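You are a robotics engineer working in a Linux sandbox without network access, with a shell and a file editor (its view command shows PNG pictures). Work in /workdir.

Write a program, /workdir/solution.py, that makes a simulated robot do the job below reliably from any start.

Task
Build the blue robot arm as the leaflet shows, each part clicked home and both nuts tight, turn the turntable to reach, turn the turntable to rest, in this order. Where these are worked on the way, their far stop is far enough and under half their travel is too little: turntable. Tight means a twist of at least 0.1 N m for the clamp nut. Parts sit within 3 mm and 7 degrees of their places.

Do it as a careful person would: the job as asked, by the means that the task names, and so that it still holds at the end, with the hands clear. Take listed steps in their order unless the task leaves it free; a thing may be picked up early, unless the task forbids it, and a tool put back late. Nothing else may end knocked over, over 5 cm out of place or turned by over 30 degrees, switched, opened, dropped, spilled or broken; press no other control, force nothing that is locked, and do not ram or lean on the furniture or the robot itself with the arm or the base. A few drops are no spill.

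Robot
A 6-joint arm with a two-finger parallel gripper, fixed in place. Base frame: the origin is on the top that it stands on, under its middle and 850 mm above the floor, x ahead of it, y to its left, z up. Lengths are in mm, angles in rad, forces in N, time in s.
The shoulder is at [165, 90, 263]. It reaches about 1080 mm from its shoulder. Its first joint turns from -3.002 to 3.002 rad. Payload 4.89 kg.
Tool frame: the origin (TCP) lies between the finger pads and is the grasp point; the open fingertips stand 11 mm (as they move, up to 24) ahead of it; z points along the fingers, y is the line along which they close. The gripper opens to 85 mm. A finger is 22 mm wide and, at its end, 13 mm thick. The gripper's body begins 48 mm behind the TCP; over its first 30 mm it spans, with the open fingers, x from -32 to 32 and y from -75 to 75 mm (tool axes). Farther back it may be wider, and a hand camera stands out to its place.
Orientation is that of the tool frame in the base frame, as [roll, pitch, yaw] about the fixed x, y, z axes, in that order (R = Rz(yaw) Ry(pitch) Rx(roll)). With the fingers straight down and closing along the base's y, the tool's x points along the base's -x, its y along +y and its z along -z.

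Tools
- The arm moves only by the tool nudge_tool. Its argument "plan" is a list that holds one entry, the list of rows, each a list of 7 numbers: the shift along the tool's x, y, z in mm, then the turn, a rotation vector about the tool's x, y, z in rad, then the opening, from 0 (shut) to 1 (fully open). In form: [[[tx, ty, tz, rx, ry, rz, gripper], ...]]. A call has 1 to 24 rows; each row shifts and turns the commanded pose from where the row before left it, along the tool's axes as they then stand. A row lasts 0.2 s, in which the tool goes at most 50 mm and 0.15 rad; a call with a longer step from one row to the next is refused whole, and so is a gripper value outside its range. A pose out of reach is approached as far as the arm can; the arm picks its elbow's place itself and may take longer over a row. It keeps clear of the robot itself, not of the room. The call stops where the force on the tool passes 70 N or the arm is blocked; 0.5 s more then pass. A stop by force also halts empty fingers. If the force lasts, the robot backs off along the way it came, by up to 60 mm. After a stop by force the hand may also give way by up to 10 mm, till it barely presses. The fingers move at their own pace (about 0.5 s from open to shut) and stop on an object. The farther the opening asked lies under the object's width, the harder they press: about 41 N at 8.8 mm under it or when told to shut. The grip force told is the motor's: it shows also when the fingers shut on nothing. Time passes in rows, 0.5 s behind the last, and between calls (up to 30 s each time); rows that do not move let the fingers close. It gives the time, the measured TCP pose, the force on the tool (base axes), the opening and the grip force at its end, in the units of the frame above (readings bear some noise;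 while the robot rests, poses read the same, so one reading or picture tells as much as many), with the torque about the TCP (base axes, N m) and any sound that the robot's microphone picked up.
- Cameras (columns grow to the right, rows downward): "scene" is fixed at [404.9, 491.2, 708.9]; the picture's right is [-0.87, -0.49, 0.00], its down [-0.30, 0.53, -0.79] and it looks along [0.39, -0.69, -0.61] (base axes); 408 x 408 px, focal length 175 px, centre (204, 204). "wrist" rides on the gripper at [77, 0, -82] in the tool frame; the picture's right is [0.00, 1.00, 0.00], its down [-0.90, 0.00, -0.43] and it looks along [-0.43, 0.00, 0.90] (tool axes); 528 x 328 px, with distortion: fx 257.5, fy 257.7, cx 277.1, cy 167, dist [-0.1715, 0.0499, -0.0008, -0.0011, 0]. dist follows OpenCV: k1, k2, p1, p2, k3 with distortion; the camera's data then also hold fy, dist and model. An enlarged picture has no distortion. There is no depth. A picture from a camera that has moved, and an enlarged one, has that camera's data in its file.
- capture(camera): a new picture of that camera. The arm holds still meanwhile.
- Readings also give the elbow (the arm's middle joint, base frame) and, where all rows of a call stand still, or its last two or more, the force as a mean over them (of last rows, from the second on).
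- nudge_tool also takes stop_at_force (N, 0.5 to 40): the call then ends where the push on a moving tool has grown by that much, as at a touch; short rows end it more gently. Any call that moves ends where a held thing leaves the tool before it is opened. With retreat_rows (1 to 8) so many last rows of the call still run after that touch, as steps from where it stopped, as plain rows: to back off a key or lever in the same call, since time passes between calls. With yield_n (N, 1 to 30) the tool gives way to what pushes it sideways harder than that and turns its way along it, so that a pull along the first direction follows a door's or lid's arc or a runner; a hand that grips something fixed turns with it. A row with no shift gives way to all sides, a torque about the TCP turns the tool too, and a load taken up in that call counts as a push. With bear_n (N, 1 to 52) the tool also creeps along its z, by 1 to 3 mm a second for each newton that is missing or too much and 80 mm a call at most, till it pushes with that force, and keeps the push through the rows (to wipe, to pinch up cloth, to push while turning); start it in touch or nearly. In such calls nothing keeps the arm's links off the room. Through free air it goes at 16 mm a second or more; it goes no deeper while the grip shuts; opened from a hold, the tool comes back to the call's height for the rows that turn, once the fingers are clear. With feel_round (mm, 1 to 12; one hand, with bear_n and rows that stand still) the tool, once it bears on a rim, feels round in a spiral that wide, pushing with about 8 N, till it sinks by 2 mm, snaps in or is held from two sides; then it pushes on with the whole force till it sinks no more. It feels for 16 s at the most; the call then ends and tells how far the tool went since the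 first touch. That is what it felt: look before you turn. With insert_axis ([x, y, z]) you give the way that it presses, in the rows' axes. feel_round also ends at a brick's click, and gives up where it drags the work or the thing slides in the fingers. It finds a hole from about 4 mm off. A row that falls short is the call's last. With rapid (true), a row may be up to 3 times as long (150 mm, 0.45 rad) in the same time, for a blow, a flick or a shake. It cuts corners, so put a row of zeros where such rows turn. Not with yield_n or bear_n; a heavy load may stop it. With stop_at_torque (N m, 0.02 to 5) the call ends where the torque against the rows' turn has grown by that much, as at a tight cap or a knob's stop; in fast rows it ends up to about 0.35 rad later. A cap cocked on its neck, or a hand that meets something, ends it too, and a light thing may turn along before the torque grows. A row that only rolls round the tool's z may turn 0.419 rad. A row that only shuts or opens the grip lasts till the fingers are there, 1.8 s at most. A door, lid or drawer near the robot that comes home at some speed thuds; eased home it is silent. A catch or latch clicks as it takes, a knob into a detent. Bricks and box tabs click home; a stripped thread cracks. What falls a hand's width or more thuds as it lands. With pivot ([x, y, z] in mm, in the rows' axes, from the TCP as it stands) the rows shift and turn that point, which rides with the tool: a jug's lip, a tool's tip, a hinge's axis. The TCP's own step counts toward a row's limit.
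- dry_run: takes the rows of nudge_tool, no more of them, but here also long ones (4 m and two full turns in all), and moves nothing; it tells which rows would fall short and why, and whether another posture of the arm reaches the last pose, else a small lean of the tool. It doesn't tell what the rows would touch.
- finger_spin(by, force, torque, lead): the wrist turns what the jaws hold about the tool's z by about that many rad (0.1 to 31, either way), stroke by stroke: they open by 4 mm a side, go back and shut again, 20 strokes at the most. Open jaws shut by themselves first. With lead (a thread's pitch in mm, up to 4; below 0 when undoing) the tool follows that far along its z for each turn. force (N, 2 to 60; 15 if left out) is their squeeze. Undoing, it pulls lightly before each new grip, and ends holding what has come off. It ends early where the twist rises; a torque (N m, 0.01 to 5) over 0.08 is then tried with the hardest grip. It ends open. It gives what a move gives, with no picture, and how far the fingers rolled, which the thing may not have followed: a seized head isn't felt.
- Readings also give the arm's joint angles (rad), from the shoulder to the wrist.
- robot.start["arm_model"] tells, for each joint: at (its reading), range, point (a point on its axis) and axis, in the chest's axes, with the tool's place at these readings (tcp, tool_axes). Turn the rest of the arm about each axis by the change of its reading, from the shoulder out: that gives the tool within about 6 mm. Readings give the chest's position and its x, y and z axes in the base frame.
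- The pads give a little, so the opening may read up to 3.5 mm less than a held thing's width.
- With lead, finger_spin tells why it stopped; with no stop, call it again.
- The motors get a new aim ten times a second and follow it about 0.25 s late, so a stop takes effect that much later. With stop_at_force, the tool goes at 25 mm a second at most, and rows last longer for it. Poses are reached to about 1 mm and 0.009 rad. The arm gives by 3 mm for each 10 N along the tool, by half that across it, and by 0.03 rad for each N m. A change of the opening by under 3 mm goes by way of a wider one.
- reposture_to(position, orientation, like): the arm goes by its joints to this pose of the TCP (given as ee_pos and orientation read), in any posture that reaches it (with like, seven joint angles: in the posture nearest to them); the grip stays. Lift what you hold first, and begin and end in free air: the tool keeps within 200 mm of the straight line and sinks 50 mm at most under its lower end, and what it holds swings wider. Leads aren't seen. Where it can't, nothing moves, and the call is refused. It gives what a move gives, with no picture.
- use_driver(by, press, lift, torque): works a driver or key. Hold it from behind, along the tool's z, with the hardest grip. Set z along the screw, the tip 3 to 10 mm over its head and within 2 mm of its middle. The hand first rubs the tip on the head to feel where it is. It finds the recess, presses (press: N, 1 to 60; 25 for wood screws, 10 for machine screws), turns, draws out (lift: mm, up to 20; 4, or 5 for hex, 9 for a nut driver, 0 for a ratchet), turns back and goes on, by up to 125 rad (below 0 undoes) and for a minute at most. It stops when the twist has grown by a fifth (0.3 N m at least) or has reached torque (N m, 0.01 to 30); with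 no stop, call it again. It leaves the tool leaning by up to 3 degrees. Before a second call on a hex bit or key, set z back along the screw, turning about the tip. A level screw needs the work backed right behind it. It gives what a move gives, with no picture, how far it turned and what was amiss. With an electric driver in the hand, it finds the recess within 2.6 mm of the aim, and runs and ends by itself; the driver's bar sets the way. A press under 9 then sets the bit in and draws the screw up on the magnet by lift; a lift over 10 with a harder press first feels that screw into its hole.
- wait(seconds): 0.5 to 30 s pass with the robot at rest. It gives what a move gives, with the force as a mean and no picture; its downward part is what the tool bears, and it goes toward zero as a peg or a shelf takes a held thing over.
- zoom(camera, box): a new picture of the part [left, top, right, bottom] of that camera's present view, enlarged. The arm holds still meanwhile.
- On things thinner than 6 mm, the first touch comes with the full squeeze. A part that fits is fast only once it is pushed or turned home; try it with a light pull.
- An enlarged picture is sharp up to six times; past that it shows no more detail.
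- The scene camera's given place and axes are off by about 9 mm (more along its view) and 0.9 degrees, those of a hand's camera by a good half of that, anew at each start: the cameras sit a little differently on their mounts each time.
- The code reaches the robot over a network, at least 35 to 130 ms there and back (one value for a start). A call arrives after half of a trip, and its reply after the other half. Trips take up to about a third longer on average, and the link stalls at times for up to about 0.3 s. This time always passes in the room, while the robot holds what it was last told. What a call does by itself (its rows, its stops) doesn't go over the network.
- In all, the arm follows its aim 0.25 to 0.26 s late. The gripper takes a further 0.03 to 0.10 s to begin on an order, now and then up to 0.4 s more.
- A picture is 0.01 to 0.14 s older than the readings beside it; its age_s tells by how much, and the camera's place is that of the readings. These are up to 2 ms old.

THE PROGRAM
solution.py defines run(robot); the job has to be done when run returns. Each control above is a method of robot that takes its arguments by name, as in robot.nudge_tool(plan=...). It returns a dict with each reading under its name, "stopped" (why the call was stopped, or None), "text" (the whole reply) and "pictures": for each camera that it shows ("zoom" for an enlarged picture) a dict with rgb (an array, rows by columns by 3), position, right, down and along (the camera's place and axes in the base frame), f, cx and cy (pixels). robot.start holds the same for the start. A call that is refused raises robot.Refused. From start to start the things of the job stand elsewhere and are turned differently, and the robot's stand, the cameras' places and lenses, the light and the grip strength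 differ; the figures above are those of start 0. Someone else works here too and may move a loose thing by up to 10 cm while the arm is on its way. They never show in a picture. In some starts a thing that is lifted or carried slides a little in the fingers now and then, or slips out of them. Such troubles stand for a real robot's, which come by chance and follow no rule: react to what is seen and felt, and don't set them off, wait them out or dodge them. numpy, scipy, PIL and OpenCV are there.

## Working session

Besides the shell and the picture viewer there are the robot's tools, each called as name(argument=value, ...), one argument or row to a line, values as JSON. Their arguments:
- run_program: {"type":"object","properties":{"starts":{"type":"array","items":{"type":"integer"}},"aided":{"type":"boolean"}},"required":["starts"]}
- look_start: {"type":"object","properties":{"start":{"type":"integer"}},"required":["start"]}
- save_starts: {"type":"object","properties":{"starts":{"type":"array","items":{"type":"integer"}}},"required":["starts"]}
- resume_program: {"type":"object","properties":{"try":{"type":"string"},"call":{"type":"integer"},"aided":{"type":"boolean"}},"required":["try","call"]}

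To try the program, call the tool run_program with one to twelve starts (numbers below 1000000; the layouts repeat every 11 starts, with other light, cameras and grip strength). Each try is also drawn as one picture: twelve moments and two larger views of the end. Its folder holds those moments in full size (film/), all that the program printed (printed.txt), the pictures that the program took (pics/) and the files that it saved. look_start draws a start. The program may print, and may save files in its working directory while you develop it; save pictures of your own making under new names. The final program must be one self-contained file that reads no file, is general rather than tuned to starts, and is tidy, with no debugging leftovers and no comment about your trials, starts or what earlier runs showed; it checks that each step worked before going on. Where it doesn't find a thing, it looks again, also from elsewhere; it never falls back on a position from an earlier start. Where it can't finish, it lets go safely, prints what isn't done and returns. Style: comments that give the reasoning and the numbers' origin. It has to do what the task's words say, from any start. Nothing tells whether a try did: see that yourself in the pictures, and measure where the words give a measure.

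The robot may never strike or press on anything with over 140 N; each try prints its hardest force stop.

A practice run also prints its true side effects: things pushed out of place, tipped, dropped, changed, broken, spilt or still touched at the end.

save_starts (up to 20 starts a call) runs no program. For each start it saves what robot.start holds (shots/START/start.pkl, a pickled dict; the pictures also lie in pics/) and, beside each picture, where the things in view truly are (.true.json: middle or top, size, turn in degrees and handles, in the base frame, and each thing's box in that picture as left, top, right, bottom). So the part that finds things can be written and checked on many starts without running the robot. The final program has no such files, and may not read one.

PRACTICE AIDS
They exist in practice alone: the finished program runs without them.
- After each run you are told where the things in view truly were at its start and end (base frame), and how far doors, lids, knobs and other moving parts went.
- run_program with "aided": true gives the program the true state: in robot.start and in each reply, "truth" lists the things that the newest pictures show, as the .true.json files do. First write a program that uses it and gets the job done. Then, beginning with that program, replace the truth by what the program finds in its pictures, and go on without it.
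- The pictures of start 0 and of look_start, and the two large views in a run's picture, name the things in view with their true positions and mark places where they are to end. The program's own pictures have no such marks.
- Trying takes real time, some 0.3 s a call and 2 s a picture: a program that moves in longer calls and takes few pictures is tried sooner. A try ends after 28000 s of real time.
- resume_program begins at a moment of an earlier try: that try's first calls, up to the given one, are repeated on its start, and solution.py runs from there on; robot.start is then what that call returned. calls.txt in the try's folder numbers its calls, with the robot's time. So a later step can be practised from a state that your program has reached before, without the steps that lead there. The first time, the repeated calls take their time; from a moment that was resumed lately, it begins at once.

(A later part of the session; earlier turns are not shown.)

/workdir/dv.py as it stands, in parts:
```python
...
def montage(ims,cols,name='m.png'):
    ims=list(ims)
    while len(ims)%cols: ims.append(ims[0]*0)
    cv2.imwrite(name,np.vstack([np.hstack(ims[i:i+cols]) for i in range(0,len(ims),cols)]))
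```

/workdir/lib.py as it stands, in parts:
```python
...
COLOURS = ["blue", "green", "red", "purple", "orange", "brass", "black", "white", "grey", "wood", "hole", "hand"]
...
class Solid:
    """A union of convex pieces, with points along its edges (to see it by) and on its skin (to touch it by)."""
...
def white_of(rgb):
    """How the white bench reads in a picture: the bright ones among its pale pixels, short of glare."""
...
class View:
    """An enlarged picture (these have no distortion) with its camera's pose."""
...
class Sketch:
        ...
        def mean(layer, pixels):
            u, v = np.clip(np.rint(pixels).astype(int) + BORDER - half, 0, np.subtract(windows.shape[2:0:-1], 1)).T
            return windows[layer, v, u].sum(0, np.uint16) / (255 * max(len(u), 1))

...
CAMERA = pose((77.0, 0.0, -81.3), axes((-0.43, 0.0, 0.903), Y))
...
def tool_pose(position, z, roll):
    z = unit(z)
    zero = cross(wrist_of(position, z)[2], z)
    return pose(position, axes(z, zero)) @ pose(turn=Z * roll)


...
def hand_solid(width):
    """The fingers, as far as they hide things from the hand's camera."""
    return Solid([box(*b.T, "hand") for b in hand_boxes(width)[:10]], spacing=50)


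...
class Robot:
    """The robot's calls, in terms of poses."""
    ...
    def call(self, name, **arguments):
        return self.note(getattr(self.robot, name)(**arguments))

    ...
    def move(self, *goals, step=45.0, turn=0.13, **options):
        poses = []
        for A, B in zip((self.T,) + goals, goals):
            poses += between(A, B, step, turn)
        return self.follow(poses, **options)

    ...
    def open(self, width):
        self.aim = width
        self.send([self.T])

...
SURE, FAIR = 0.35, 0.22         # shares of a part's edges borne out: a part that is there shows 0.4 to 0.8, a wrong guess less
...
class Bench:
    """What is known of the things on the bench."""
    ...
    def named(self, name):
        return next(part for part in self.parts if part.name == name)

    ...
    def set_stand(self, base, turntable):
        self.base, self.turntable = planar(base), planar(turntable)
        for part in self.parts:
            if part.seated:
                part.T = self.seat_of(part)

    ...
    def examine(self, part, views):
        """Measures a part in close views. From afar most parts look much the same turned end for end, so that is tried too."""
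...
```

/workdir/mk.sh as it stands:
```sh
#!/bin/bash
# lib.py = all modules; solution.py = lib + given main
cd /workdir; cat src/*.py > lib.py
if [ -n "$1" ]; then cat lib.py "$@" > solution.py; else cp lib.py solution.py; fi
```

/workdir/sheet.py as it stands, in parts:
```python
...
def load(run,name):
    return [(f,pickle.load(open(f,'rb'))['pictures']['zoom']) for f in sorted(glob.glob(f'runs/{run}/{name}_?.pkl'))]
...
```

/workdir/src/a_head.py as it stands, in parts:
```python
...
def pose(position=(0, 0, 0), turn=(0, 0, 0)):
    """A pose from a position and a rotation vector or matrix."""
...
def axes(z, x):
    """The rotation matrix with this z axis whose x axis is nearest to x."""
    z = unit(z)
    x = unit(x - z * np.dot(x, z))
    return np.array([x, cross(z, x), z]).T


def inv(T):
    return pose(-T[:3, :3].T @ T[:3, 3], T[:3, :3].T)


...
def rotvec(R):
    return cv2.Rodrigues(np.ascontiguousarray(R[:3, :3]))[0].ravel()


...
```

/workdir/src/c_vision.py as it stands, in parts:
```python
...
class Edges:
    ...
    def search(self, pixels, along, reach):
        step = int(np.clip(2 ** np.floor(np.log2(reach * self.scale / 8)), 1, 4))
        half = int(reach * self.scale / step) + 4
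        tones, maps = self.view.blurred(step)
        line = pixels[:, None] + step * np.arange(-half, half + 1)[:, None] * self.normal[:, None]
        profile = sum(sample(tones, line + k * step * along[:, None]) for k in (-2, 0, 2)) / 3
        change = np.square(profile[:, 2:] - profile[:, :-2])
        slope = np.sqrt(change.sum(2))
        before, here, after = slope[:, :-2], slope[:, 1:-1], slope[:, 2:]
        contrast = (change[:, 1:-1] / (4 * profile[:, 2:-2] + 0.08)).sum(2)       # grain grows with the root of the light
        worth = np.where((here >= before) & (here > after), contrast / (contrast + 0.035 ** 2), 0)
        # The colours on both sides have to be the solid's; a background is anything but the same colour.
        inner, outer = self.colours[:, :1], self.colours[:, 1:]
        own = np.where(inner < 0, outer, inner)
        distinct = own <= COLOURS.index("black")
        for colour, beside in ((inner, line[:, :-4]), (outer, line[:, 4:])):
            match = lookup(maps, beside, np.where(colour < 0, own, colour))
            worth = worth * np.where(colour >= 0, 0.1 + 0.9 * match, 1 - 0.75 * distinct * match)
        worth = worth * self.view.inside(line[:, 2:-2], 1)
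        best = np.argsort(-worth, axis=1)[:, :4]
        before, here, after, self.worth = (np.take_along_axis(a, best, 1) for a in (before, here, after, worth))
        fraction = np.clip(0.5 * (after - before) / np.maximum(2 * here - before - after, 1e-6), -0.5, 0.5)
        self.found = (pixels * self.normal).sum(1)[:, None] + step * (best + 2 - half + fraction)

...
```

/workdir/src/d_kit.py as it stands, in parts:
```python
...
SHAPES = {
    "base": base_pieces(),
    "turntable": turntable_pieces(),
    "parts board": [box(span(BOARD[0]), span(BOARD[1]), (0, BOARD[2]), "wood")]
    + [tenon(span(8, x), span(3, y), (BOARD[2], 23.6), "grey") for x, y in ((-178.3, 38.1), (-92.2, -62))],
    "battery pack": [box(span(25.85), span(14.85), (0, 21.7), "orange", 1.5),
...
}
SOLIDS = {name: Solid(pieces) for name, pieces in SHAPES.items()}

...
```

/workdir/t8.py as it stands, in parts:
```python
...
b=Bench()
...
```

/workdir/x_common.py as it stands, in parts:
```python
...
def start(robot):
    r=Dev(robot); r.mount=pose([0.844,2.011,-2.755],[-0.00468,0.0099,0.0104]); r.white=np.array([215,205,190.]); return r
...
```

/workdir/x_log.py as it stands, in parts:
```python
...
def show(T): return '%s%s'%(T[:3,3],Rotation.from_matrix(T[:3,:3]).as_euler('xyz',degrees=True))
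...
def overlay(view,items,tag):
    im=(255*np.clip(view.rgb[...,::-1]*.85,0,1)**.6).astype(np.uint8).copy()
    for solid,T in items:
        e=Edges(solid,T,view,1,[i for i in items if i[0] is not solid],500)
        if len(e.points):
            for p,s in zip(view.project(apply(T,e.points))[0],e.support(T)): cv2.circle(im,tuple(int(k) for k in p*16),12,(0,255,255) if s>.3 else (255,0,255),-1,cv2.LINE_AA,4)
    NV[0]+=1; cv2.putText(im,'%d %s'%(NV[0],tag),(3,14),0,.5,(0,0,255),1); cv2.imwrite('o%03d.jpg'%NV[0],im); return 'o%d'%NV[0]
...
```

```bash
cd /workdir && tail -5 runs/018_start8/calls.txt | cut -c1-250; ls runs/018_start8/pics | head -5; cat runs/018_start8/pics/$(ls runs/018_start8/pics | grep json | sed -n 30p) | head -c 900; echo; cat > an1.py <<'EOF'
import sys,glob,re
for f in sorted(glob.glob('runs/%s_*/log.txt'%sys.argv[1])):
    cur='';buf=[];slip=False
    for l in open(f):
        if '==' in l:
            if slip: print(f[5:16],cur,'\n'+''.join(buf),end='')
            cur=l.split('==')[1].split('rt')[0];buf=[];slip=False
        if 'regard' in l or ' home' in l or 'take w' in l: buf.append(l[5:130].rstrip()+'\n')
        if 'SLIP' in l and 'nut' not in cur: slip=True
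EOF
python3 an1.py 018 | sed 's/  */ /g' | head -120
```

```text
318 510.3 s nudge_tool
319 510.4 s zoom
320 515.6 s nudge_tool
321 515.7 s zoom
322 531.0 s nudge_tool
000_scene.json
000_scene.png
000_wrist.json
000_wrist.png
003_zoom.json
{"position": [877.6, 181.0, 142.1], "right": [0.0027, 1.0, 0.0008], "down": [0.9034, -0.0029, 0.4287], "along": [0.4287, -0.0004, -0.9034], "f": 350.4, "cx": 264.1, "cy": 74.4, "age_s": 0.024}
018_start1/ battery pack 
 take w29.7+12 tip[ 4. 0. 15.] dir[ 0.3 0. -1. ] lean 15 roll -1.1 cost 1.3 seat
 regard kept 0.14 free 0.41 [-0.3 -0.3 5.3][ 0.2 -1.2 -0.3] SLIP 0.45 [ 0.1 -0.2 5.2][ 0.3 -1.2 -0.4]
 regard kept 0.44 free 0.47 [-0.2 0.1 0.2][-0.1 -0.7 0.3]
 home True [ 0.3 -0.2 0.8][ 0.1 -0.6 -0. ]
018_start1/ control board 
 take w35.8+12 tip[0. 0. 6.] dir[ 0.3 0. -1. ] lean 15 roll -1.6 cost 2.5 seat
 regard kept 0.37 free 0.53 [-0.5 -0.3 2. ][-0. 2.8 -0. ] SLIP 0.53 [-1.5 -0.3 2. ][-0. 2.8 -0. ]
 home True [-1. -0.4 -0.3][ 0.1 -0.2 0.3]
018_start2/ battery pack 
 take w29.7+12 tip[ 4. 0. 15.] dir[ 0.3 0. -1. ] lean 15 roll -0.6 cost 1.2 seat
 regard kept 0.30 free 0.42 [-0.7 -0.7 2.1][ 0. -0. -0.1] SLIP 0.42 [-0.7 -0.7 2.1][ 0. -0. -0.1]
 home True [ 0.1 0.2 -1.3][ 0.1 -0.7 0.5]
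018_start3/ forearm 
 take w13.8+12 tip[0. 0. 7.] dir[ 0. 0. -1.] lean 0 roll -2.2 cost 1.2 seat
 regard kept 0.25 free 0.51 [1.1 0. 1. ][-0.1 -0.1 -0. ] SLIP 0.52 [ 0.1 -0. 1.9][-0.1 1. 0. ]
 home True [-0.3 0.1 -2.3][0. 0.6 0.3]
018_start3/ claw servo 
 take w32.0+12 tip[-6. 0. 17.] dir[-0.5 0. -0.9] lean 30 roll 0.2 cost 4.6 seat
 regard kept 0.25 free 0.29 [-2.5 -0. 2.4][ 0.1 -8.1 -0.2] SLIP 0.29 [0.2 0. 2.6][ 0.1 -8.1 -0.2]
 regard kept 0.28 free 0.29 [ 0.4 -0.1 0. ][-0. -0.2 -0.1] SLIP 0.38 [-1.2 -0.1 -2. ][-0. 8.6 0.3]
 regard kept 0.33 free 0.26 [-1.1 -0.2 1.2][ 0. -9.3 0. ]
018_start4/ battery pack 
 take w29.7+12 tip[ 4. 0. 15.] dir[ 0.3 0. -1. ] lean 15 roll 0.9 cost 1.3 seat
 regard kept 0.38 free 0.44 [-0. -0.6 1.8][-0. -0.1 -0.4] SLIP 0.44 [ 0. -0.6 1.8][-0. -0.1 -0.4]
 home True [ 0.1 0. -1.2][-0.1 0.1 -0.6]
018_start5/ upper arm 
 take w39.8+12 tip[-12. 19. 99.] dir[ 0. -0.5 -0.9] lean 62 roll 2.6 cost 7.5 seat
 regard kept 0.22 free 0.55 [-1.4 -0.5 2.3][0.2 5. 0.3] SLIP 0.72 [ 0.5 -0.7 3.9][-0.2 2.7 -0.1]
 regard kept 0.75 free 0.77 [ 0.7 -0.1 -0.3][-0.1 -0.2 -0.1]
 home True [-0.4 -0.3 -1.1][-0.1 -0.1 -0.1]
018_start5/ forearm 
 take w13.8+12 tip[ 0. 0. 13.] dir[ 0. 0. -1.] lean 0 roll 2.8 cost 1.4 seat
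 regard kept 0.49 free 0.66 [ 0.6 -0.3 1.2][-0.6 1. 0.1] SLIP 0.66 [ 0.3 -0.5 1.2][-0.6 1. 0.1]
 home True [ 0.1 0.2 -1.4][0.4 0.5 0.2]
018_start6/ upper arm 
 take w39.8+12 tip[-12. 19. 99.] dir[ 0. -0.5 -0.9] lean 60 roll 1.3 cost 8.2 seat
 regard kept 0.53 free 0.73 [ 1.3 -0.6 0.6][-0.2 -0.1 0.2] SLIP 0.73 [ 1.3 -0.7 0.6][-0.2 -0.1 0.2]
 home True [-0.3 -0.2 -0.2][-0.2 -0. -0.3]
018_start6/ forearm 
 take w13.8+12 tip[0. 0. 7.] dir[ 0. 0. -1.] lean 0 roll 2.9 cost 1.3 seat
 regard kept 0.39 free 0.55 [ 1.4 -0.5 0. ][-0.3 0. -0.2] SLIP 0.55 [ 1.4 -0.6 0. ][-0.3 0. -0.2]
 home True [ 0.2 0.2 -0.4][ 0.4 0.1 -0.5]
018_start7/ battery pack 
 take w29.7+12 tip[-0. 0. 14.] dir[ 0. 0. -1.] lean 16 roll -1.9 cost 0.9 seat
 regard kept 0.38 free 0.44 [-0.5 -0. 0.6][-0.5 0.5 0.1] SLIP 0.44 [-0.7 -0.2 0.6][-0.5 0.5 0.1]
 home True [ 0.1 -0.3 0.4][0.3 0.7 0.1]
018_start7/ forearm 
 take w13.8+12 tip[0. 0. 7.] dir[ 0. 0. -1.] lean 0 roll 2.5 cost 1.2 seat
 regard kept 0.44 free 0.50 [ 0.7 -0.1 0.4][ 0.4 0.5 -0. ] SLIP 0.50 [ 0.5 -0. 0.5][ 0.4 0.5 -0. ]
 home True [ 0.3 0. -0.6][ 0.1 0.1 -0.2]
018_start7/ green claw finger 
 take w9.2+12 tip[-23. -10. 8.] dir[-0.2 -0.1 -1. ] lean 9 roll 2.4 cost 8.4 seat
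 regard kept 0.25 free 0.29 [-1.5 0.1 0.8][-0.2 1.3 0.3] SLIP 0.31 [-3.5 0.3 4.2][-0.7 -1.6 0.6]
 regard kept 0.30 free 0.35 [ 2. 0.4 -0.5][-0.5 -2.2 0.1] SLIP 0.35 [ 2.7 0.2 -0.5][-0.5 -2.2 0.1]
 regard kept 0.35 free 0.35 [0.1 0.1 0.2][-0.4 -1.5 0.2]
 home True [ 1. -0.2 -3. ][-0.1 -0.1 0.1]
018_start8/ battery pack 
 take w29.7+12 tip[ 4. 0. 15.] dir[ 0.3 0. -1. ] lean 6 roll -0.4 cost 1.1 seat
 regard kept 0.30 free 0.36 [-1.1 -0.2 1.3][0.1 0.5 0.1] SLIP 0.36 [-1.2 -0.2 1.3][0.1 0.5 0.1]
 home True [ 0.7 -0.5 0. ][-0.3 -0.2 -0.1]
```

```bash
cd /workdir && python3 ov.py 18 1 >/dev/null 2>&1; cat > ov.py <<'EOF'
import sys,cv2,numpy as np,glob
# usage: ov.py RUN S:n S:n ... -> m.png
ims=[]
for a in sys.argv[2:]:
    s,n=a.split(':'); ims.append(cv2.imread('runs/%03d_start%s/o%03d.jpg'%(int(sys.argv[1]),s,int(n))))
k=2 if len(ims)<=4 else 3
h,w=ims[0].shape[:2]
ims=[cv2.resize(i,(w,h)) for i in ims]
while len(ims)%k: ims.append(np.zeros_like(ims[0]))
cv2.imwrite('m.png',np.vstack([np.hstack(ims[i:i+k]) for i in range(0,len(ims),k)]))
EOF
python3 ov.py 18 2:17 2:23 2:24 2:25 2:26 2:27 8:17 8:23 8:24; cat dv.py | head -60; grep -h -A1 "clamp nut  rt" runs/018*/log.txt | grep examine | cut -c8-70
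```

```text
import pickle,json,glob,time,sys
exec(open('/workdir/lib.py').read())
np.set_printoptions(suppress=True,precision=2,linewidth=200)
def show(T): return '%s %s'%(T[:3,3].round(1),Rotation.from_matrix(T[:3,:3]).as_euler('xyz',degrees=True).round(1))
def truth(s):
    out=[]
    for f in sorted(glob.glob('/workdir/shots/%d/pics/*.true.json'%s)):
        for t in json.load(open(f))['things']:
            if not any(o['name']==t['name'] and o['centre']==t['centre'] for o in out): out.append(t)
    return out
def mkview(d,mount,white):
    v=View(dict(rgb=d['rgb'],f=d['f'],cx=d['centre'][0]+.5,cy=d['centre'][1]+.5,position=d['told'][:3,3],along=d['told'][:3,2],right=d['told'][:3,0]),mount,white)
    v.hand=hand_solid(d['width']),d['T']; v.kind=d.get('kind'); return v
def overlay(view,items,zoom=1):
    im=(255*np.clip(view.rgb[...,::-1]*.85,0,1)**.6).astype(np.uint8).copy()
    im=cv2.resize(im,None,fx=zoom,fy=zoom)
    for solid,T in items:
        e=Edges(solid,T,view,1,[],500)
        if len(e.points):
            for p,s in zip(view.project(apply(T,e.points))[0],e.support(T)): cv2.circle(im,tuple(int(k) for k in ((p+.5)*zoom-.5)*16),12,(0,255,255) if s>.3 else (255,0,255),-1,cv2.LINE_AA,4)
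    return im
def montage(ims,cols,name='m.png'):
    ims=list(ims)
    while len(ims)%cols: ims.append(ims[0]*0)
    cv2.imwrite(name,np.vstack([np.hstack(ims[i:i+cols]) for i in range(0,len(ims),cols)]))
examine 0.38 [ 644.8 -616.1    8. ][-0.2  0.1  6.9] moved 0.2 0
examine 0.46 [ 481.5 -533.7    8. ][ 0.1 -0.   6.6] moved 0.1 0
examine 0.33 [934.2 -23.5   8. ][  0.1  -0.1 125.4] moved 1.2 0
examine 0.02 [836.6 220.1 102.1][ 0.3  1.2 -0.6] moved 0.9 0.01
examine 0.39 [ 532.3 -506.9    8. ][-0.1  0.   6.1] moved 0.3 0
examine 0.41 [ 284.7 -224.2    0. ][-0.1 -0.1  1.3] moved 0.4 0
examine 0.53 [ 448.6 -414.1    8. ][  0.1  -0.2 121.2] moved 0.
examine 0.38 [474.4  11.5   0. ][ 0.1  0.  -6.3] moved 0.3 0.02
examine 0.46 [689.5   2.3   8. ][  0.1  -0.1 -92.2] moved 0.5 0
examine 0.41 [ 748.  -110.1    0. ][0.1 0.  6.1] moved 0.2 0.04
examine 0.32 [481.5 122.6   0. ][ 0.1 -0.1 -3. ] moved 0.1 0.09
examine 0.30 [858.4 -95.3   0. ][ 0.2 -0.1  7.1] moved 0.2 0.05
examine 0.50 [609.3   6.2   8. ][  0.1  -0.1 179. ] moved 1.0 0
examine 0.48 [515.5  23.8   8. ][ 0.1 -0.1  4.4] moved 0.4 0.02
examine 0.28 [946.1  28.8   0. ][ 0.  -0.1 -0.8] moved 0.1 0.02
examine 0.46 [670.4  23.5   8. ][  0.    0.2 177.7] moved 0.5 0
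examine 0.39 [307.6  65.2   0. ][ 0.2 -0.1 -6.9] moved 0.3 0.03
examine 0.53 [629.1 -16.2   8. ][  0.   -0.1 148.9] moved 0.3 0
examine 0.35 [797.7   4.2   8. ][-0.1 -0.1 -2.5] moved 0.3 0.03
examine 0.30 [725.7  52.    8. ][-0.  0.  4.] moved 0.3 0.00 ['
examine 0.02 [834.8 218.7  97.4][   0.1    0.1 -178.9] moved 3.
```

View /workdir/m.png

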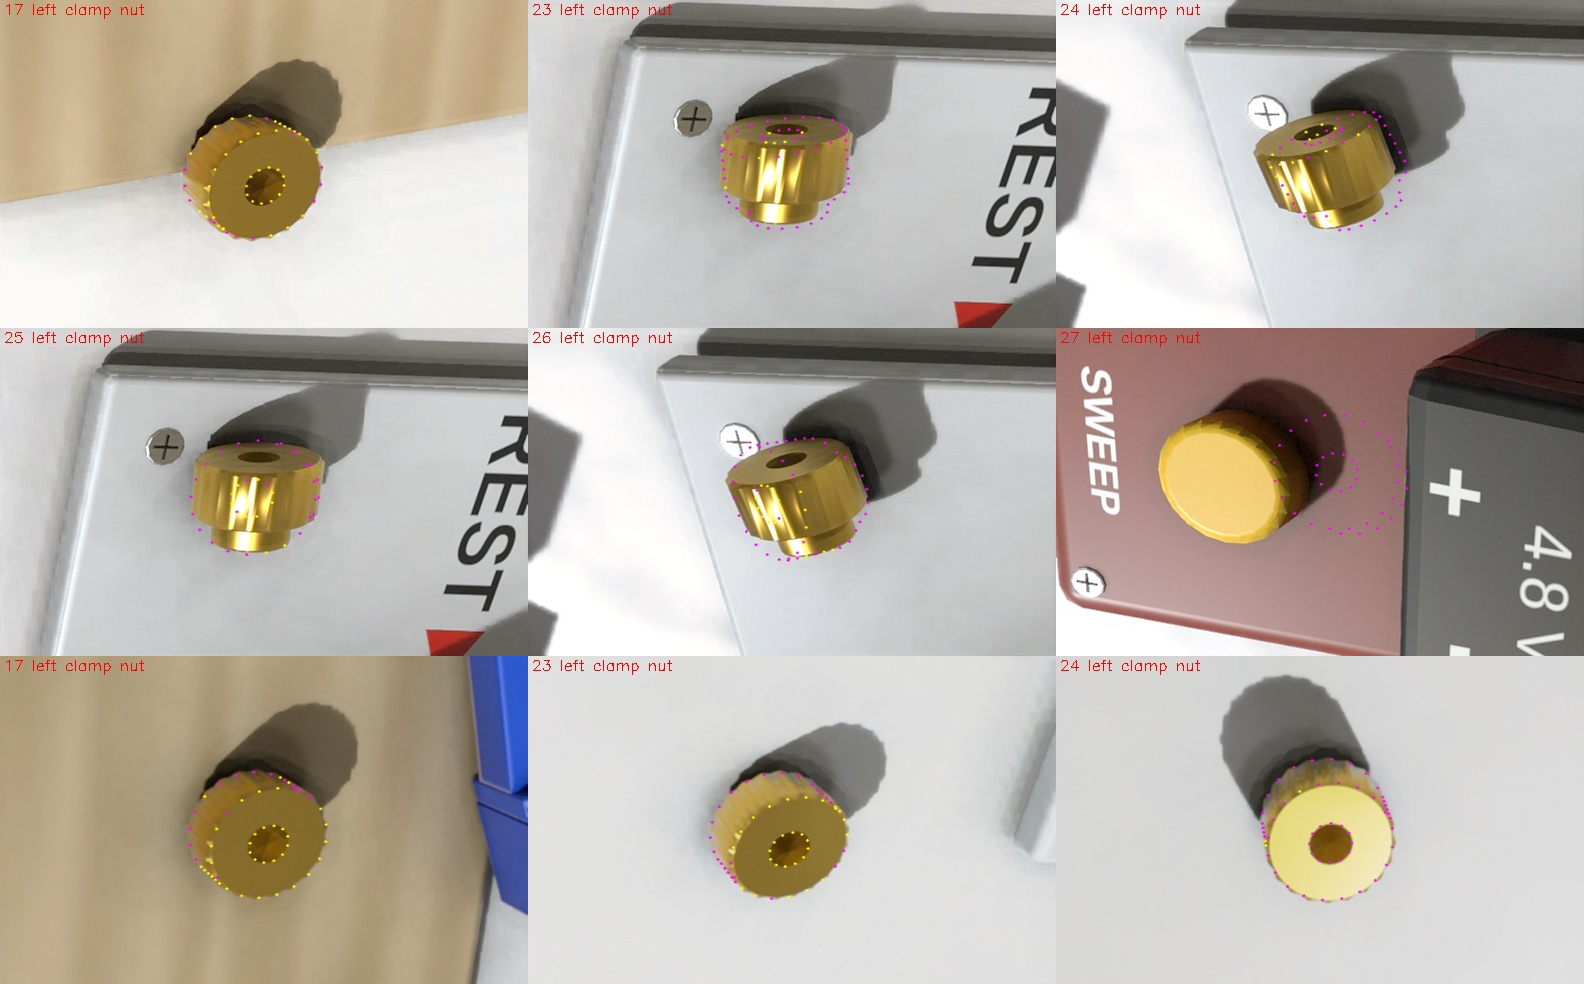

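```bash
cd /workdir && cat >> dv.py <<'EOF'

import re,os
from PIL import Image
class Run:
    """views of a run, by time"""
    def __init__(s,r,st):
        s.d=glob.glob('/workdir/runs/%03d_start%d'%(r,st))[0]; s.log=open(s.d+'/log.txt').read().split('\n')
        l=[x for x in s.log if 'calibrated True' in x][0]; n=[float(v) for v in re.findall(r'-?\d+\.?\d*',l.split('True')[1])]
        s.base=pose(n[:3],np.radians(n[5])*Z); s.mount=pose(n[6:9],np.array(n[9:12])/1000)
        s.calls=[(int(a.split()[0]),float(a.split()[1])) for a in open(s.d+'/calls.txt') if 'zoom' in a and a.split()[0].isdigit()]
        s.files=sorted(glob.glob(s.d+'/pics/*_zoom.png'),key=lambda f:int(os.path.basename(f).split('_')[0]))
        s.white=white_of(np.array(Image.open(s.files[1]).convert('RGB')))
    def view(s,i,width=85):
        f=s.files[i]; d=json.load(open(f[:-3]+'json')); d['rgb']=np.array(Image.open(f).convert('RGB'))
        v=View(d,s.mount,s.white); v.hand=hand_solid(width),v.told@inv(CAMERA); return v
    def before(s,t,n=2,width=85):
        k=[i for i,c in enumerate(s.calls) if c[1]<=t+0.6][-n:]
        return [s.view(i,width) for i in k]
    def examines(s):
        cur=None
        for l in s.log:
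            if '==' in l: cur=l.split('==')[1].split('  ')[0].replace('ASIDE','').split(' rt')[0].strip()
            if ' examine ' in l:
                n=[float(v) for v in re.findall(r'-?\d+\.?\d*',l.split('moved')[0])]
                yield cur,n[0],n[1],pose(n[2:5],Rotation.from_euler('xyz',n[5:8],degrees=True).as_matrix())
EOF
cat > t9.py <<'EOF'
exec(open('dv.py').read())
r=Run(18,2); print(len(r.calls),len(r.files),r.files[:3],r.calls[:3],r.white)
for s in range(11):
    st=pickle.load(open('shots/%d/start.pkl'%s,'rb')); p=st['pictures']['wrist']
    T=pose(st['ee_pos'],Rotation.from_euler('xyz',st['orientation']).as_matrix()); print(show(inv(CAMERA)@inv(T)@pose(p['position'],axes(p['along'],np.array(p['right'],float)))),end=' ')
EOF
./mk.sh x_log.py; python3 t9.py
```

```text
107 107 ['/workdir/runs/018_start2/pics/003_zoom.png', '/workdir/runs/018_start2/pics/004_zoom.png', '/workdir/runs/018_start2/pics/006_zoom.png'] [(3, 4.9), (4, 5.3), (5, 7.5)] [162. 168. 179.]
[-0.2 -0.   0. ] [ 0.1  0.  -0. ] [-0.4 -0.4 -0.2] [-0.1  0.   0. ] [-0.4  0.1  0.3] [-0.1 -0.   0. ] [0.6 0.2 0.1] [ 0.  -0.1 -0. ] [-0.2  0.2  0.1] [-0.  0. -0.] [-0.5 -0.4 -0.2] [-0.   0.1  0. ] [ 0.  -0.6  0.3] [ 0. -0. -0.] [ 0.1 -0.2  0. ] [-0.  -0.1 -0. ] [ 0.3 -0.5  0.1] [-0.  -0.1  0. ] [-0.5  0.1 -0. ] [0.  0.1 0. ] [-0.3 -0.4  0.3] [-0.   0.1 -0.1] 
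```

```bash
cd /workdir && ls runs/014_start3 | head; cat > t9.py <<'EOF'
exec(open('dv.py').read())
for s in (3,5):
    f=glob.glob('runs/014_start%d/*.pkl'%s)[0]; d=pickle.load(open(f,'rb')); print(f,type(d),d.keys() if isinstance(d,dict) else len(d))
    vs=[v for k in d for v in (d[k] if isinstance(d[k],list) else []) if isinstance(v,dict) and 'told' in v]
    for v in vs[:14]: print(show(inv(CAMERA)@inv(v['T'])@v['told']))
EOF
python3 t9.py
```

```text
calls.txt
data.pkl
film
film.png
pics
printed.txt
solution.py
runs/014_start3/data.pkl <class 'list'> 17
  File "/workdir/t9.py", line 4, in <module>
    vs=[v for k in d for v in (d[k] if isinstance(d[k],list) else []) if isinstance(v,dict) and 'told' in v]
                                                  ~^^^
TypeError: list indices must be integers or slices, not dict
```

```bash
cd /workdir && cat > t9.py <<'EOF'
exec(open('dv.py').read())
for s in (3,5):
    d=pickle.load(open('runs/014_start%d/data.pkl'%s,'rb'))
    for v in d[:12]: print(s,v['kind'],show(inv(CAMERA)@inv(v['T'])@v['told']))
EOF
python3 t9.py
```

```text
3 over [-0.1  0.3  0.5] [0.1 0.1 0.1]
3 find [-0.4  0.1  0.6] [0.1 0.1 0.1]
3 cal [ 0.5  0.1 -0.1] [-0.  -0.1 -0.1]
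3 cal [-0.1 -0.2 -0.4] [-0.1 -0.  -0.1]
3 cal [-0.5 -0.4  0.1] [-0.1 -0.1 -0.1]
3 cal [ 0.6  0.1 -0.3] [-0.  -0.1  0. ]
3 cal [ 0.3 -0.4  0.6] [-0.  -0.1  0. ]
3 cal [-0.2  0.3  0.5] [-0.   0.   0.1]
3 survey [ 0.1 -0.5  0.2] [-0.   0.  -0.1]
3 survey [0.4 0.1 0.1] [-0. -0. -0.]
3 survey [0.6 0.1 0. ] [-0.1 -0.1  0.1]
3 survey [-0.1  0.5  0.3] [ 0. -0. -0.]
5 over [-1.  -0.6  0.3] [-0.   0.1  0. ]
5 find [-1.2 -0.6  0.3] [-0.   0.2  0. ]
5 cal [-0.  -0.5  0. ] [-0.1  0.1  0.2]
5 cal [-0.4 -0.3  0.2] [ 0.1  0.1 -0. ]
5 cal [-0.4  0.4  0.6] [-0. -0. -0.]
5 cal [-0.2 -0.3 -0.1] [ 0. -0.  0.]
5 cal [-0.1 -0.6  0.4] [ 0.   0.2 -0. ]
5 cal [0.7 0.2 0.1] [-0.1 -0.   0. ]
5 survey [-0.5 -0.4  0.2] [0. 0. 0.]
5 survey [-0.  -0.2 -0.3] [-0.  0. -0.]
5 survey [ 0.1 -0.9  0.3] [-0.   0.1 -0. ]
5 survey [-0.5 -0.1 -0.1] [0.1 0.1 0. ]
```

```bash
cd /workdir && cat > x3.py <<'EOF'
np.set_printoptions(suppress=True,precision=2,linewidth=250)
def run(robot):
    a=Robot(robot); out=open('log.txt','w',buffering=1)
    a.move(tool_pose(np.array([700,0,120.]),-Z,0))
    a.call('wait',seconds=2); T0=a.T; ref=[None]
    def rec(tag):
        p=robot.zoom(camera='wrist',box=[220,120,308,175])['pictures']['zoom']
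        C=pose(p['position'],axes(p['along'],np.array(p['right'],float)))@inv(CAMERA)
        g=np.float32(p['rgb']).mean(2)
        if ref[0] is None: ref[0]=g
        sh=cv2.phaseCorrelate(ref[0],g,cv2.createHanningWindow(g.shape[::-1],cv2.CV_32F))[0]
        print(tag,'read',a.T[:3,3]-T0[:3,3],rotvec(a.T@inv(T0))*1000,'cam',C[:3,3]-T0[:3,3],rotvec(C@inv(T0))*1000,'pic mm',np.array(sh)*210/p['f'],file=out)
    rec('rest'); a.call('wait',seconds=0.5); rec('wait')
    for i in range(6):
        d=(0.3 if i%2 else -0.3)
        a.call('nudge_tool',plan=[[[d,0,0,0,0,0,1]]]); rec('tiny')
    for i in range(3):
        a.call('nudge_tool',plan=[[[0,0,-45,0,0,0,1]]*3]); a.call('nudge_tool',plan=[[[0,0,45,0,0,0,1]]*3]); rec('fast')
        for k in range(2): a.call('wait',seconds=0.5); rec(' wait')
    for i in range(2):
        a.call('nudge_tool',plan=[[[0,0,0,0,0,.13,1]]*8]); a.call('nudge_tool',plan=[[[0,0,0,0,0,-.13,1]]*8]); rec('roll')
        for k in range(2): a.call('wait',seconds=0.5); rec(' wait')
EOF
./mk.sh x3.py
```

```text
(no output)
```

run_program(
  starts=[0],
  aided=true,
)

```text
start 0: the program ran to its end; ended at 42 s after 52 calls; force stops 0; side effects: none; picture: runs/019_start0/film.png
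truly, at the start (base frame, mm): robot arm base middle [885.0, 205.0, 31.0], turned 0.0 degrees; clamp bar middle [700.0, 71.0, 12.0], turned -3.0 degrees; control board middle [996.0, 20.0, 10.0], turned -62.0 degrees; battery pack middle [919.0, -79.0, 19.0], turned 81.0 degrees; shoulder servo middle [604.0, 106.0, 24.0], turned -144.0 degrees; clamp nut middle [1074.0, -26.0, 7.0], turned -64.0 degrees; clamp nut middle [541.0, 5.0, 15.0], turned 59.0 degrees; upper arm middle [486.0, 73.0, 25.0], turned 153.0 degrees; elbow servo middle [601.0, -9.0, 26.0], turned -5.0 degrees; servo clip middle [467.0, -48.0, 17.0], turned 9.0 degrees; forearm middle [661.0, -100.0, 20.0], turned 179.0 degrees; claw plate middle [812.0, 56.0, 19.0], turned 3.0 degrees; claw servo middle [707.0, 113.0, 15.0], turned -156.0 degrees; claw finger middle [809.0, -78.0, 14.0], turned 131.0 degrees; claw finger middle [744.0, -17.0, 14.0], turned -4.0 degrees; turntable middle [869.0, 208.0, 68.0], turned to 0.0 degrees (shut 0.0, open 120.0)
truly, at the end (base frame, mm): robot arm base middle [885.0, 205.0, 31.0], turned 0.0 degrees; clamp bar middle [700.0, 71.0, 12.0], turned -3.0 degrees; control board middle [996.0, 20.0, 10.0], turned -62.0 degrees; battery pack middle [919.0, -79.0, 19.0], turned 81.0 degrees; shoulder servo middle [604.0, 106.0, 24.0], turned -144.0 degrees; upper arm middle [486.0, 73.0, 25.0], turned 153.0 degrees; elbow servo middle [601.0, -9.0, 26.0], turned -5.0 degrees; servo clip middle [467.0, -48.0, 17.0], turned 9.0 degrees; forearm middle [661.0, -100.0, 20.0], turned 179.0 degrees; claw plate middle [812.0, 56.0, 19.0], turned 3.0 degrees; claw servo middle [707.0, 113.0, 15.0], turned -156.0 degrees; claw finger middle [809.0, -78.0, 14.0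], turned 131.0 degrees; claw finger middle [744.0, -17.0, 14.0], turned -4.0 degrees; turntable middle [869.0, 208.0, 68.0], turned to 0.0 degrees (shut 0.0, open 120.0); plywood parts board middle [710.0, 5.0, 12.0], turned 0.0 degrees; robot arm leaflet middle [642.0, 400.0, 133.0], turned -4.0 degrees
truly, parts that move: turntable turns from 0 (shut) to 120 (open) degrees: 0 at the start, 0 to 0 on the way, 0 at the end
```

```bash
cd /workdir && cat runs/019_start0/log.txt
```

```text
rest read [0. 0. 0.] [0. 0. 0.] cam [ 0.01 -0.24 -0.22] [-0.09  0.19  1.32] pic mm [ 0. -0.]
wait read [0. 0. 0.] [0. 0. 0.] cam [ 0.01 -0.24 -0.22] [-0.07  0.18  1.28] pic mm [-0.03  0.02]
tiny read [0. 0. 0.] [0. 0. 0.] cam [ 0.01 -0.24 -0.22] [-0.07  0.18  1.28] pic mm [-0.03  0.01]
tiny read [ 1.   0.5 -0.1] [0. 0. 0.] cam [ 1.09  0.47 -0.14] [-0.03  0.42  1.42] pic mm [-0.69 -0.67]
tiny read [ 1.   0.5 -0.1] [0. 0. 0.] cam [ 1.1   0.48 -0.13] [-0.03  0.33  1.43] pic mm [-0.66 -0.67]
tiny read [0.5 1.3 0.1] [0. 0. 0.] cam [ 0.41  0.94 -0.11] [-0.21  0.13  1.14] pic mm [-1.43 -0.04]
tiny read [0.5 1.3 0.2] [0. 0. 0.] cam [ 0.4   0.94 -0.12] [-0.25  0.23  1.21] pic mm [-1.43 -0.04]
tiny read [0.5 1.3 0.2] [0. 0. 0.] cam [ 0.4   0.95 -0.12] [-0.14  0.22  1.22] pic mm [-1.44 -0.04]
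fast read [0.3 3.3 0.2] [ 0.21  0.98 -0.  ] cam [-0.16  3.09  0.32] [0.25 0.98 1.3 ] pic mm [-3.28  0.66]
 wait read [0.2 3.3 0.3] [0. 0. 0.] cam [-0.1   3.08  0.57] [0.14 0.31 1.32] pic mm [-3.25  0.45]
 wait read [0.1 3.3 0.3] [0. 0. 0.] cam [-0.11  3.09  0.56] [0.23 0.4  1.35] pic mm [-3.28  0.48]
fast read [-0.8  0.  -0.3] [0. 0. 0.] cam [-1.02  0.1  -0.36] [0.32 0.58 1.42] pic mm [-0.14  1.19]
 wait read [-0.8 -0.1 -0.3] [0. 0. 0.] cam [-0.99 -0.4  -0.22] [0.13 0.15 1.58] pic mm [0.24 0.94]
 wait read [-0.8 -0.1 -0.3] [0. 0. 0.] cam [-0.99 -0.29 -0.33] [0.22 0.24 1.61] pic mm [0.23 0.97]
fast read [-1.5  2.4 -1.1] [ 0.21  0.98 -0.  ] cam [-1.99  2.05 -1.1 ] [0.01 1.29 1.11] pic mm [-1.9   2.77]
 wait read [-1.5  2.4 -0.9] [0. 0. 0.] cam [-1.9   2.06 -0.93] [-0.02  0.31  1.19] pic mm [-1.92  2.44]
 wait read [-1.5  2.4 -0.9] [0. 0. 0.] cam [-1.9   2.07 -0.93] [0.07 0.31 1.23] pic mm [-1.93  2.45]
roll read [0.1 2.2 0. ] [ 0.95 -1.23 -7.  ] cam [-0.13  2.21 -0.  ] [ 0.4  -0.15 -2.59] pic mm [-2.33  0.49]
 wait read [ 0.   2.3 -0.1] [ 1.16 -0.25 -5.  ] cam [-0.16  2.21 -0.11] [ 0.48 -0.09 -3.99] pic mm [-2.34  0.54]
 wait read [ 0.   2.3 -0.1] [ 1.16 -0.25 -5.  ] cam [-0.16  2.21 -0.11] [ 0.48 -0.09 -3.99] pic mm [-2.33  0.54]
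roll read [0.2 2.3 0.2] [ 0.98 -0.21 -5.  ] cam [0.1  2.14 0.12] [ 0.84 -0.48 -2.59] pic mm [-2.35  0.21]
 wait read [0.2 2.3 0.2] [ 0.98 -0.21 -5.  ] cam [0.09 2.1  0.12] [ 0.92 -0.54 -3.25] pic mm [-2.36  0.21]
 wait read [0.2 2.3 0.2] [ 0.98 -0.21 -5.  ] cam [0.09 2.1  0.12] [ 0.92 -0.54 -3.25] pic mm [-2.36  0.21]
```

```bash
cd /workdir && python3 - <<'EOF'
import re
p='src/c_vision.py'; s=open(p).read()
s=s.replace("""            worth = worth * np.where(colour >= 0, 0.1 + 0.9 * match, 1 - 0.75 * distinct * match)
""","""            least = np.where(colour == COLOURS.index("brass"), 0.55, 0.1)          # brass mirrors what is round it
            worth = worth * np.where(colour >= 0, least + (1 - least) * match, 1 - 0.75 * distinct * match)
""")
open(p,'w').write(s)
p='src/d_kit.py'; s=open(p).read()
s=s.replace("SOLIDS = {name: Solid(pieces) for name, pieces in SHAPES.items()}","SOLIDS = {name: Solid(pieces, 0.8 if name == \"clamp nut\" else 1.5) for name, pieces in SHAPES.items()}")
open(p,'w').write(s)
EOF
./mk.sh x_log.py; cat > t9.py <<'EOF'
exec(open('dv.py').read())
ims=[]
for st in range(1,9):
    r=Run(18,st); b=Bench(); b.set_stand(r.base,r.base)
    sc=pickle.load(open('scene%d.pkl'%st,'rb'))
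    b.board=sc['board'] if isinstance(sc,dict) else sc[1]
    for name,t,sup,T in r.examines():
        if 'nut' not in name: continue
        p=b.named(name); p.T=T; vs=r.before(t); P,s2=b.examine(p,vs)
        out='%d %4d %.2f -> %.2f %s'%(st,t,sup,s2,show(P))
        if s2<SURE:
            p.T=None; s3=b.search([p],vs)[p]
            if p.T is not None: P,s2=b.examine(p,vs); out+=' search %.2f %.2f %s'%(s3,s2,show(P)); ims+=[overlay(v,[(p.solid,P)]) for v in vs]
        print(out); p.T=None
if ims: montage(ims[:9],3)
EOF
head -c 600 t8.py; OMP_NUM_THREADS=1 timeout 500 python3 -u t9.py
```

```text
exec(open('dv.py').read())
VERB=len(sys.argv)==2
b=Bench()
t0=time.time(); print([len(p.grasps.G) for p in b.parts],time.time()-t0)
def desc(p,g,P):
    gr=p.grasps; G=gr.G[g]; T=P@G
    return 'w%.1f tip%s dir%s hold %.1f push %.1f own %.1f lean %.0f roll %.1f'%(gr.width[g],apply(G,Z*fingertip(gr.width[g])).round(0),G[:3,2].round(1)+0,gr.hold[g],gr.push[g],gr.own_cost(g),np.degrees(angle(T[:3,2],-Z)),roll_of(T))
for s in map(int,sys.argv[1:]):
    b.base,b.board,Ts=pickle.load(open('scene%d.pkl'%s,'rb'))
    if s==6: b.base=shifted(b.base,[-43,-10,0])
    b.turntable=b.base
    for p,T in zip1  277 0.38 -> 0.51 [ 644.7 -616.2    8. ] [-0.1  0.1  5.5]
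1  448 0.46 -> 0.57 [ 481.4 -533.7    8. ] [ 0.1 -0.1  9.5]
2  252 0.33 -> 0.52 [934.3 -23.4   8. ] [ -0.1  -0.  119. ]
2  320 0.02 -> 0.10 [838.7 221.9  98.4] [1.9 1.1 3.6] search 0.32 0.31 [853.3 260.4  17.3] [  0.  -89.9  -2.9]
2  334 0.14 -> 0.38 [792.2 161.9  18.8] [-180.   -89.4 -171.4]
2  334 0.19 -> 0.27 [783.8 161.5   9.4] [ 6.  -4.2 71.2] search 0.39 0.37 [792.2 161.8  18.9] [-180.   -89.3 -171.6]
2  423 0.03 -> 0.09 [300.3 189.1   0.5] [  6.1 -26.1 -22.8] search 0.25 0.24 [301.7 173.7   0. ] [ 0.2 -0.2 -3.1]
3  273 0.39 -> 0.53 [ 532.3 -506.8    8. ] [ 0.1 -0.  12.5]
3  448 0.41 -> 0.54 [ 284.7 -224.2    0. ] [0.  0.1 2.4]
3  477 0.53 -> 0.62 [ 448.6 -414.1    8. ] [ -0.   -0.  126.5]
4  292 0.38 -> 0.52 [474.4  11.5   0. ] [-0.2  0.1 -2.4]
4  322 0.46 -> 0.56 [689.5   2.2   8. ] [ -0.1  -0.1 -98. ]
4  503 0.41 -> 0.54 [ 748.  -110.1    0. ] [0.2 0.1 6.7]
5  297 0.32 -> 0.52 [481.5 122.6   0. ] [-0.1 -0.1 -3.6]
5  480 0.30 -> 0.52 [858.4 -95.3  -0. ] [0.1 0.1 2.3]
5  514 0.50 -> 0.59 [609.3   6.2   8. ] [   0.1   -0.  -179.2]
6  253 0.48 -> 0.55 [515.5  23.8   8. ] [ 0.1  0.  -3.5]
6  471 0.28 -> 0.45 [946.1  28.6   0. ] [-0.  -0.1  3.3]
6  471 0.29 -> 0.45 [946.2  28.5   0. ] [  0.2  -0.1 -91.3]
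6  501 0.46 -> 0.56 [670.4  23.5   8. ] [ -0.1  -0.  172.2]
7  238 0.39 -> 0.51 [307.5  65.1   0. ] [  0.1  -0.  -11.8]
7  270 0.53 -> 0.62 [629.1 -16.2   8. ] [ -0.    0.  152.1]
7  461 0.35 -> 0.48 [797.7   4.1   8. ] [-0.2  0.  -1.3]
8  267 0.30 -> 0.48 [725.6  52.    8. ] [-0.1 -0.1  7.1]
8  334 0.02 -> 0.13 [834.1 217.4  92.8] [ -2.6  -6.7 179.1] search 0.31 0.30 [853.1 260.3  18.8] [180.  -80.2 177.9]
8  387 0.22 -> 0.45 [994.3 100.1   0. ] [  0.2  -0.1 -17.8]
8  462 0.03 -> 0.09 [298.1 190.2   0.3] [ 4.5 -2.4  1.3] search 0.24 0.18 [294.  201.6   4.6] [  0.3  -0.7 -66.6]
```

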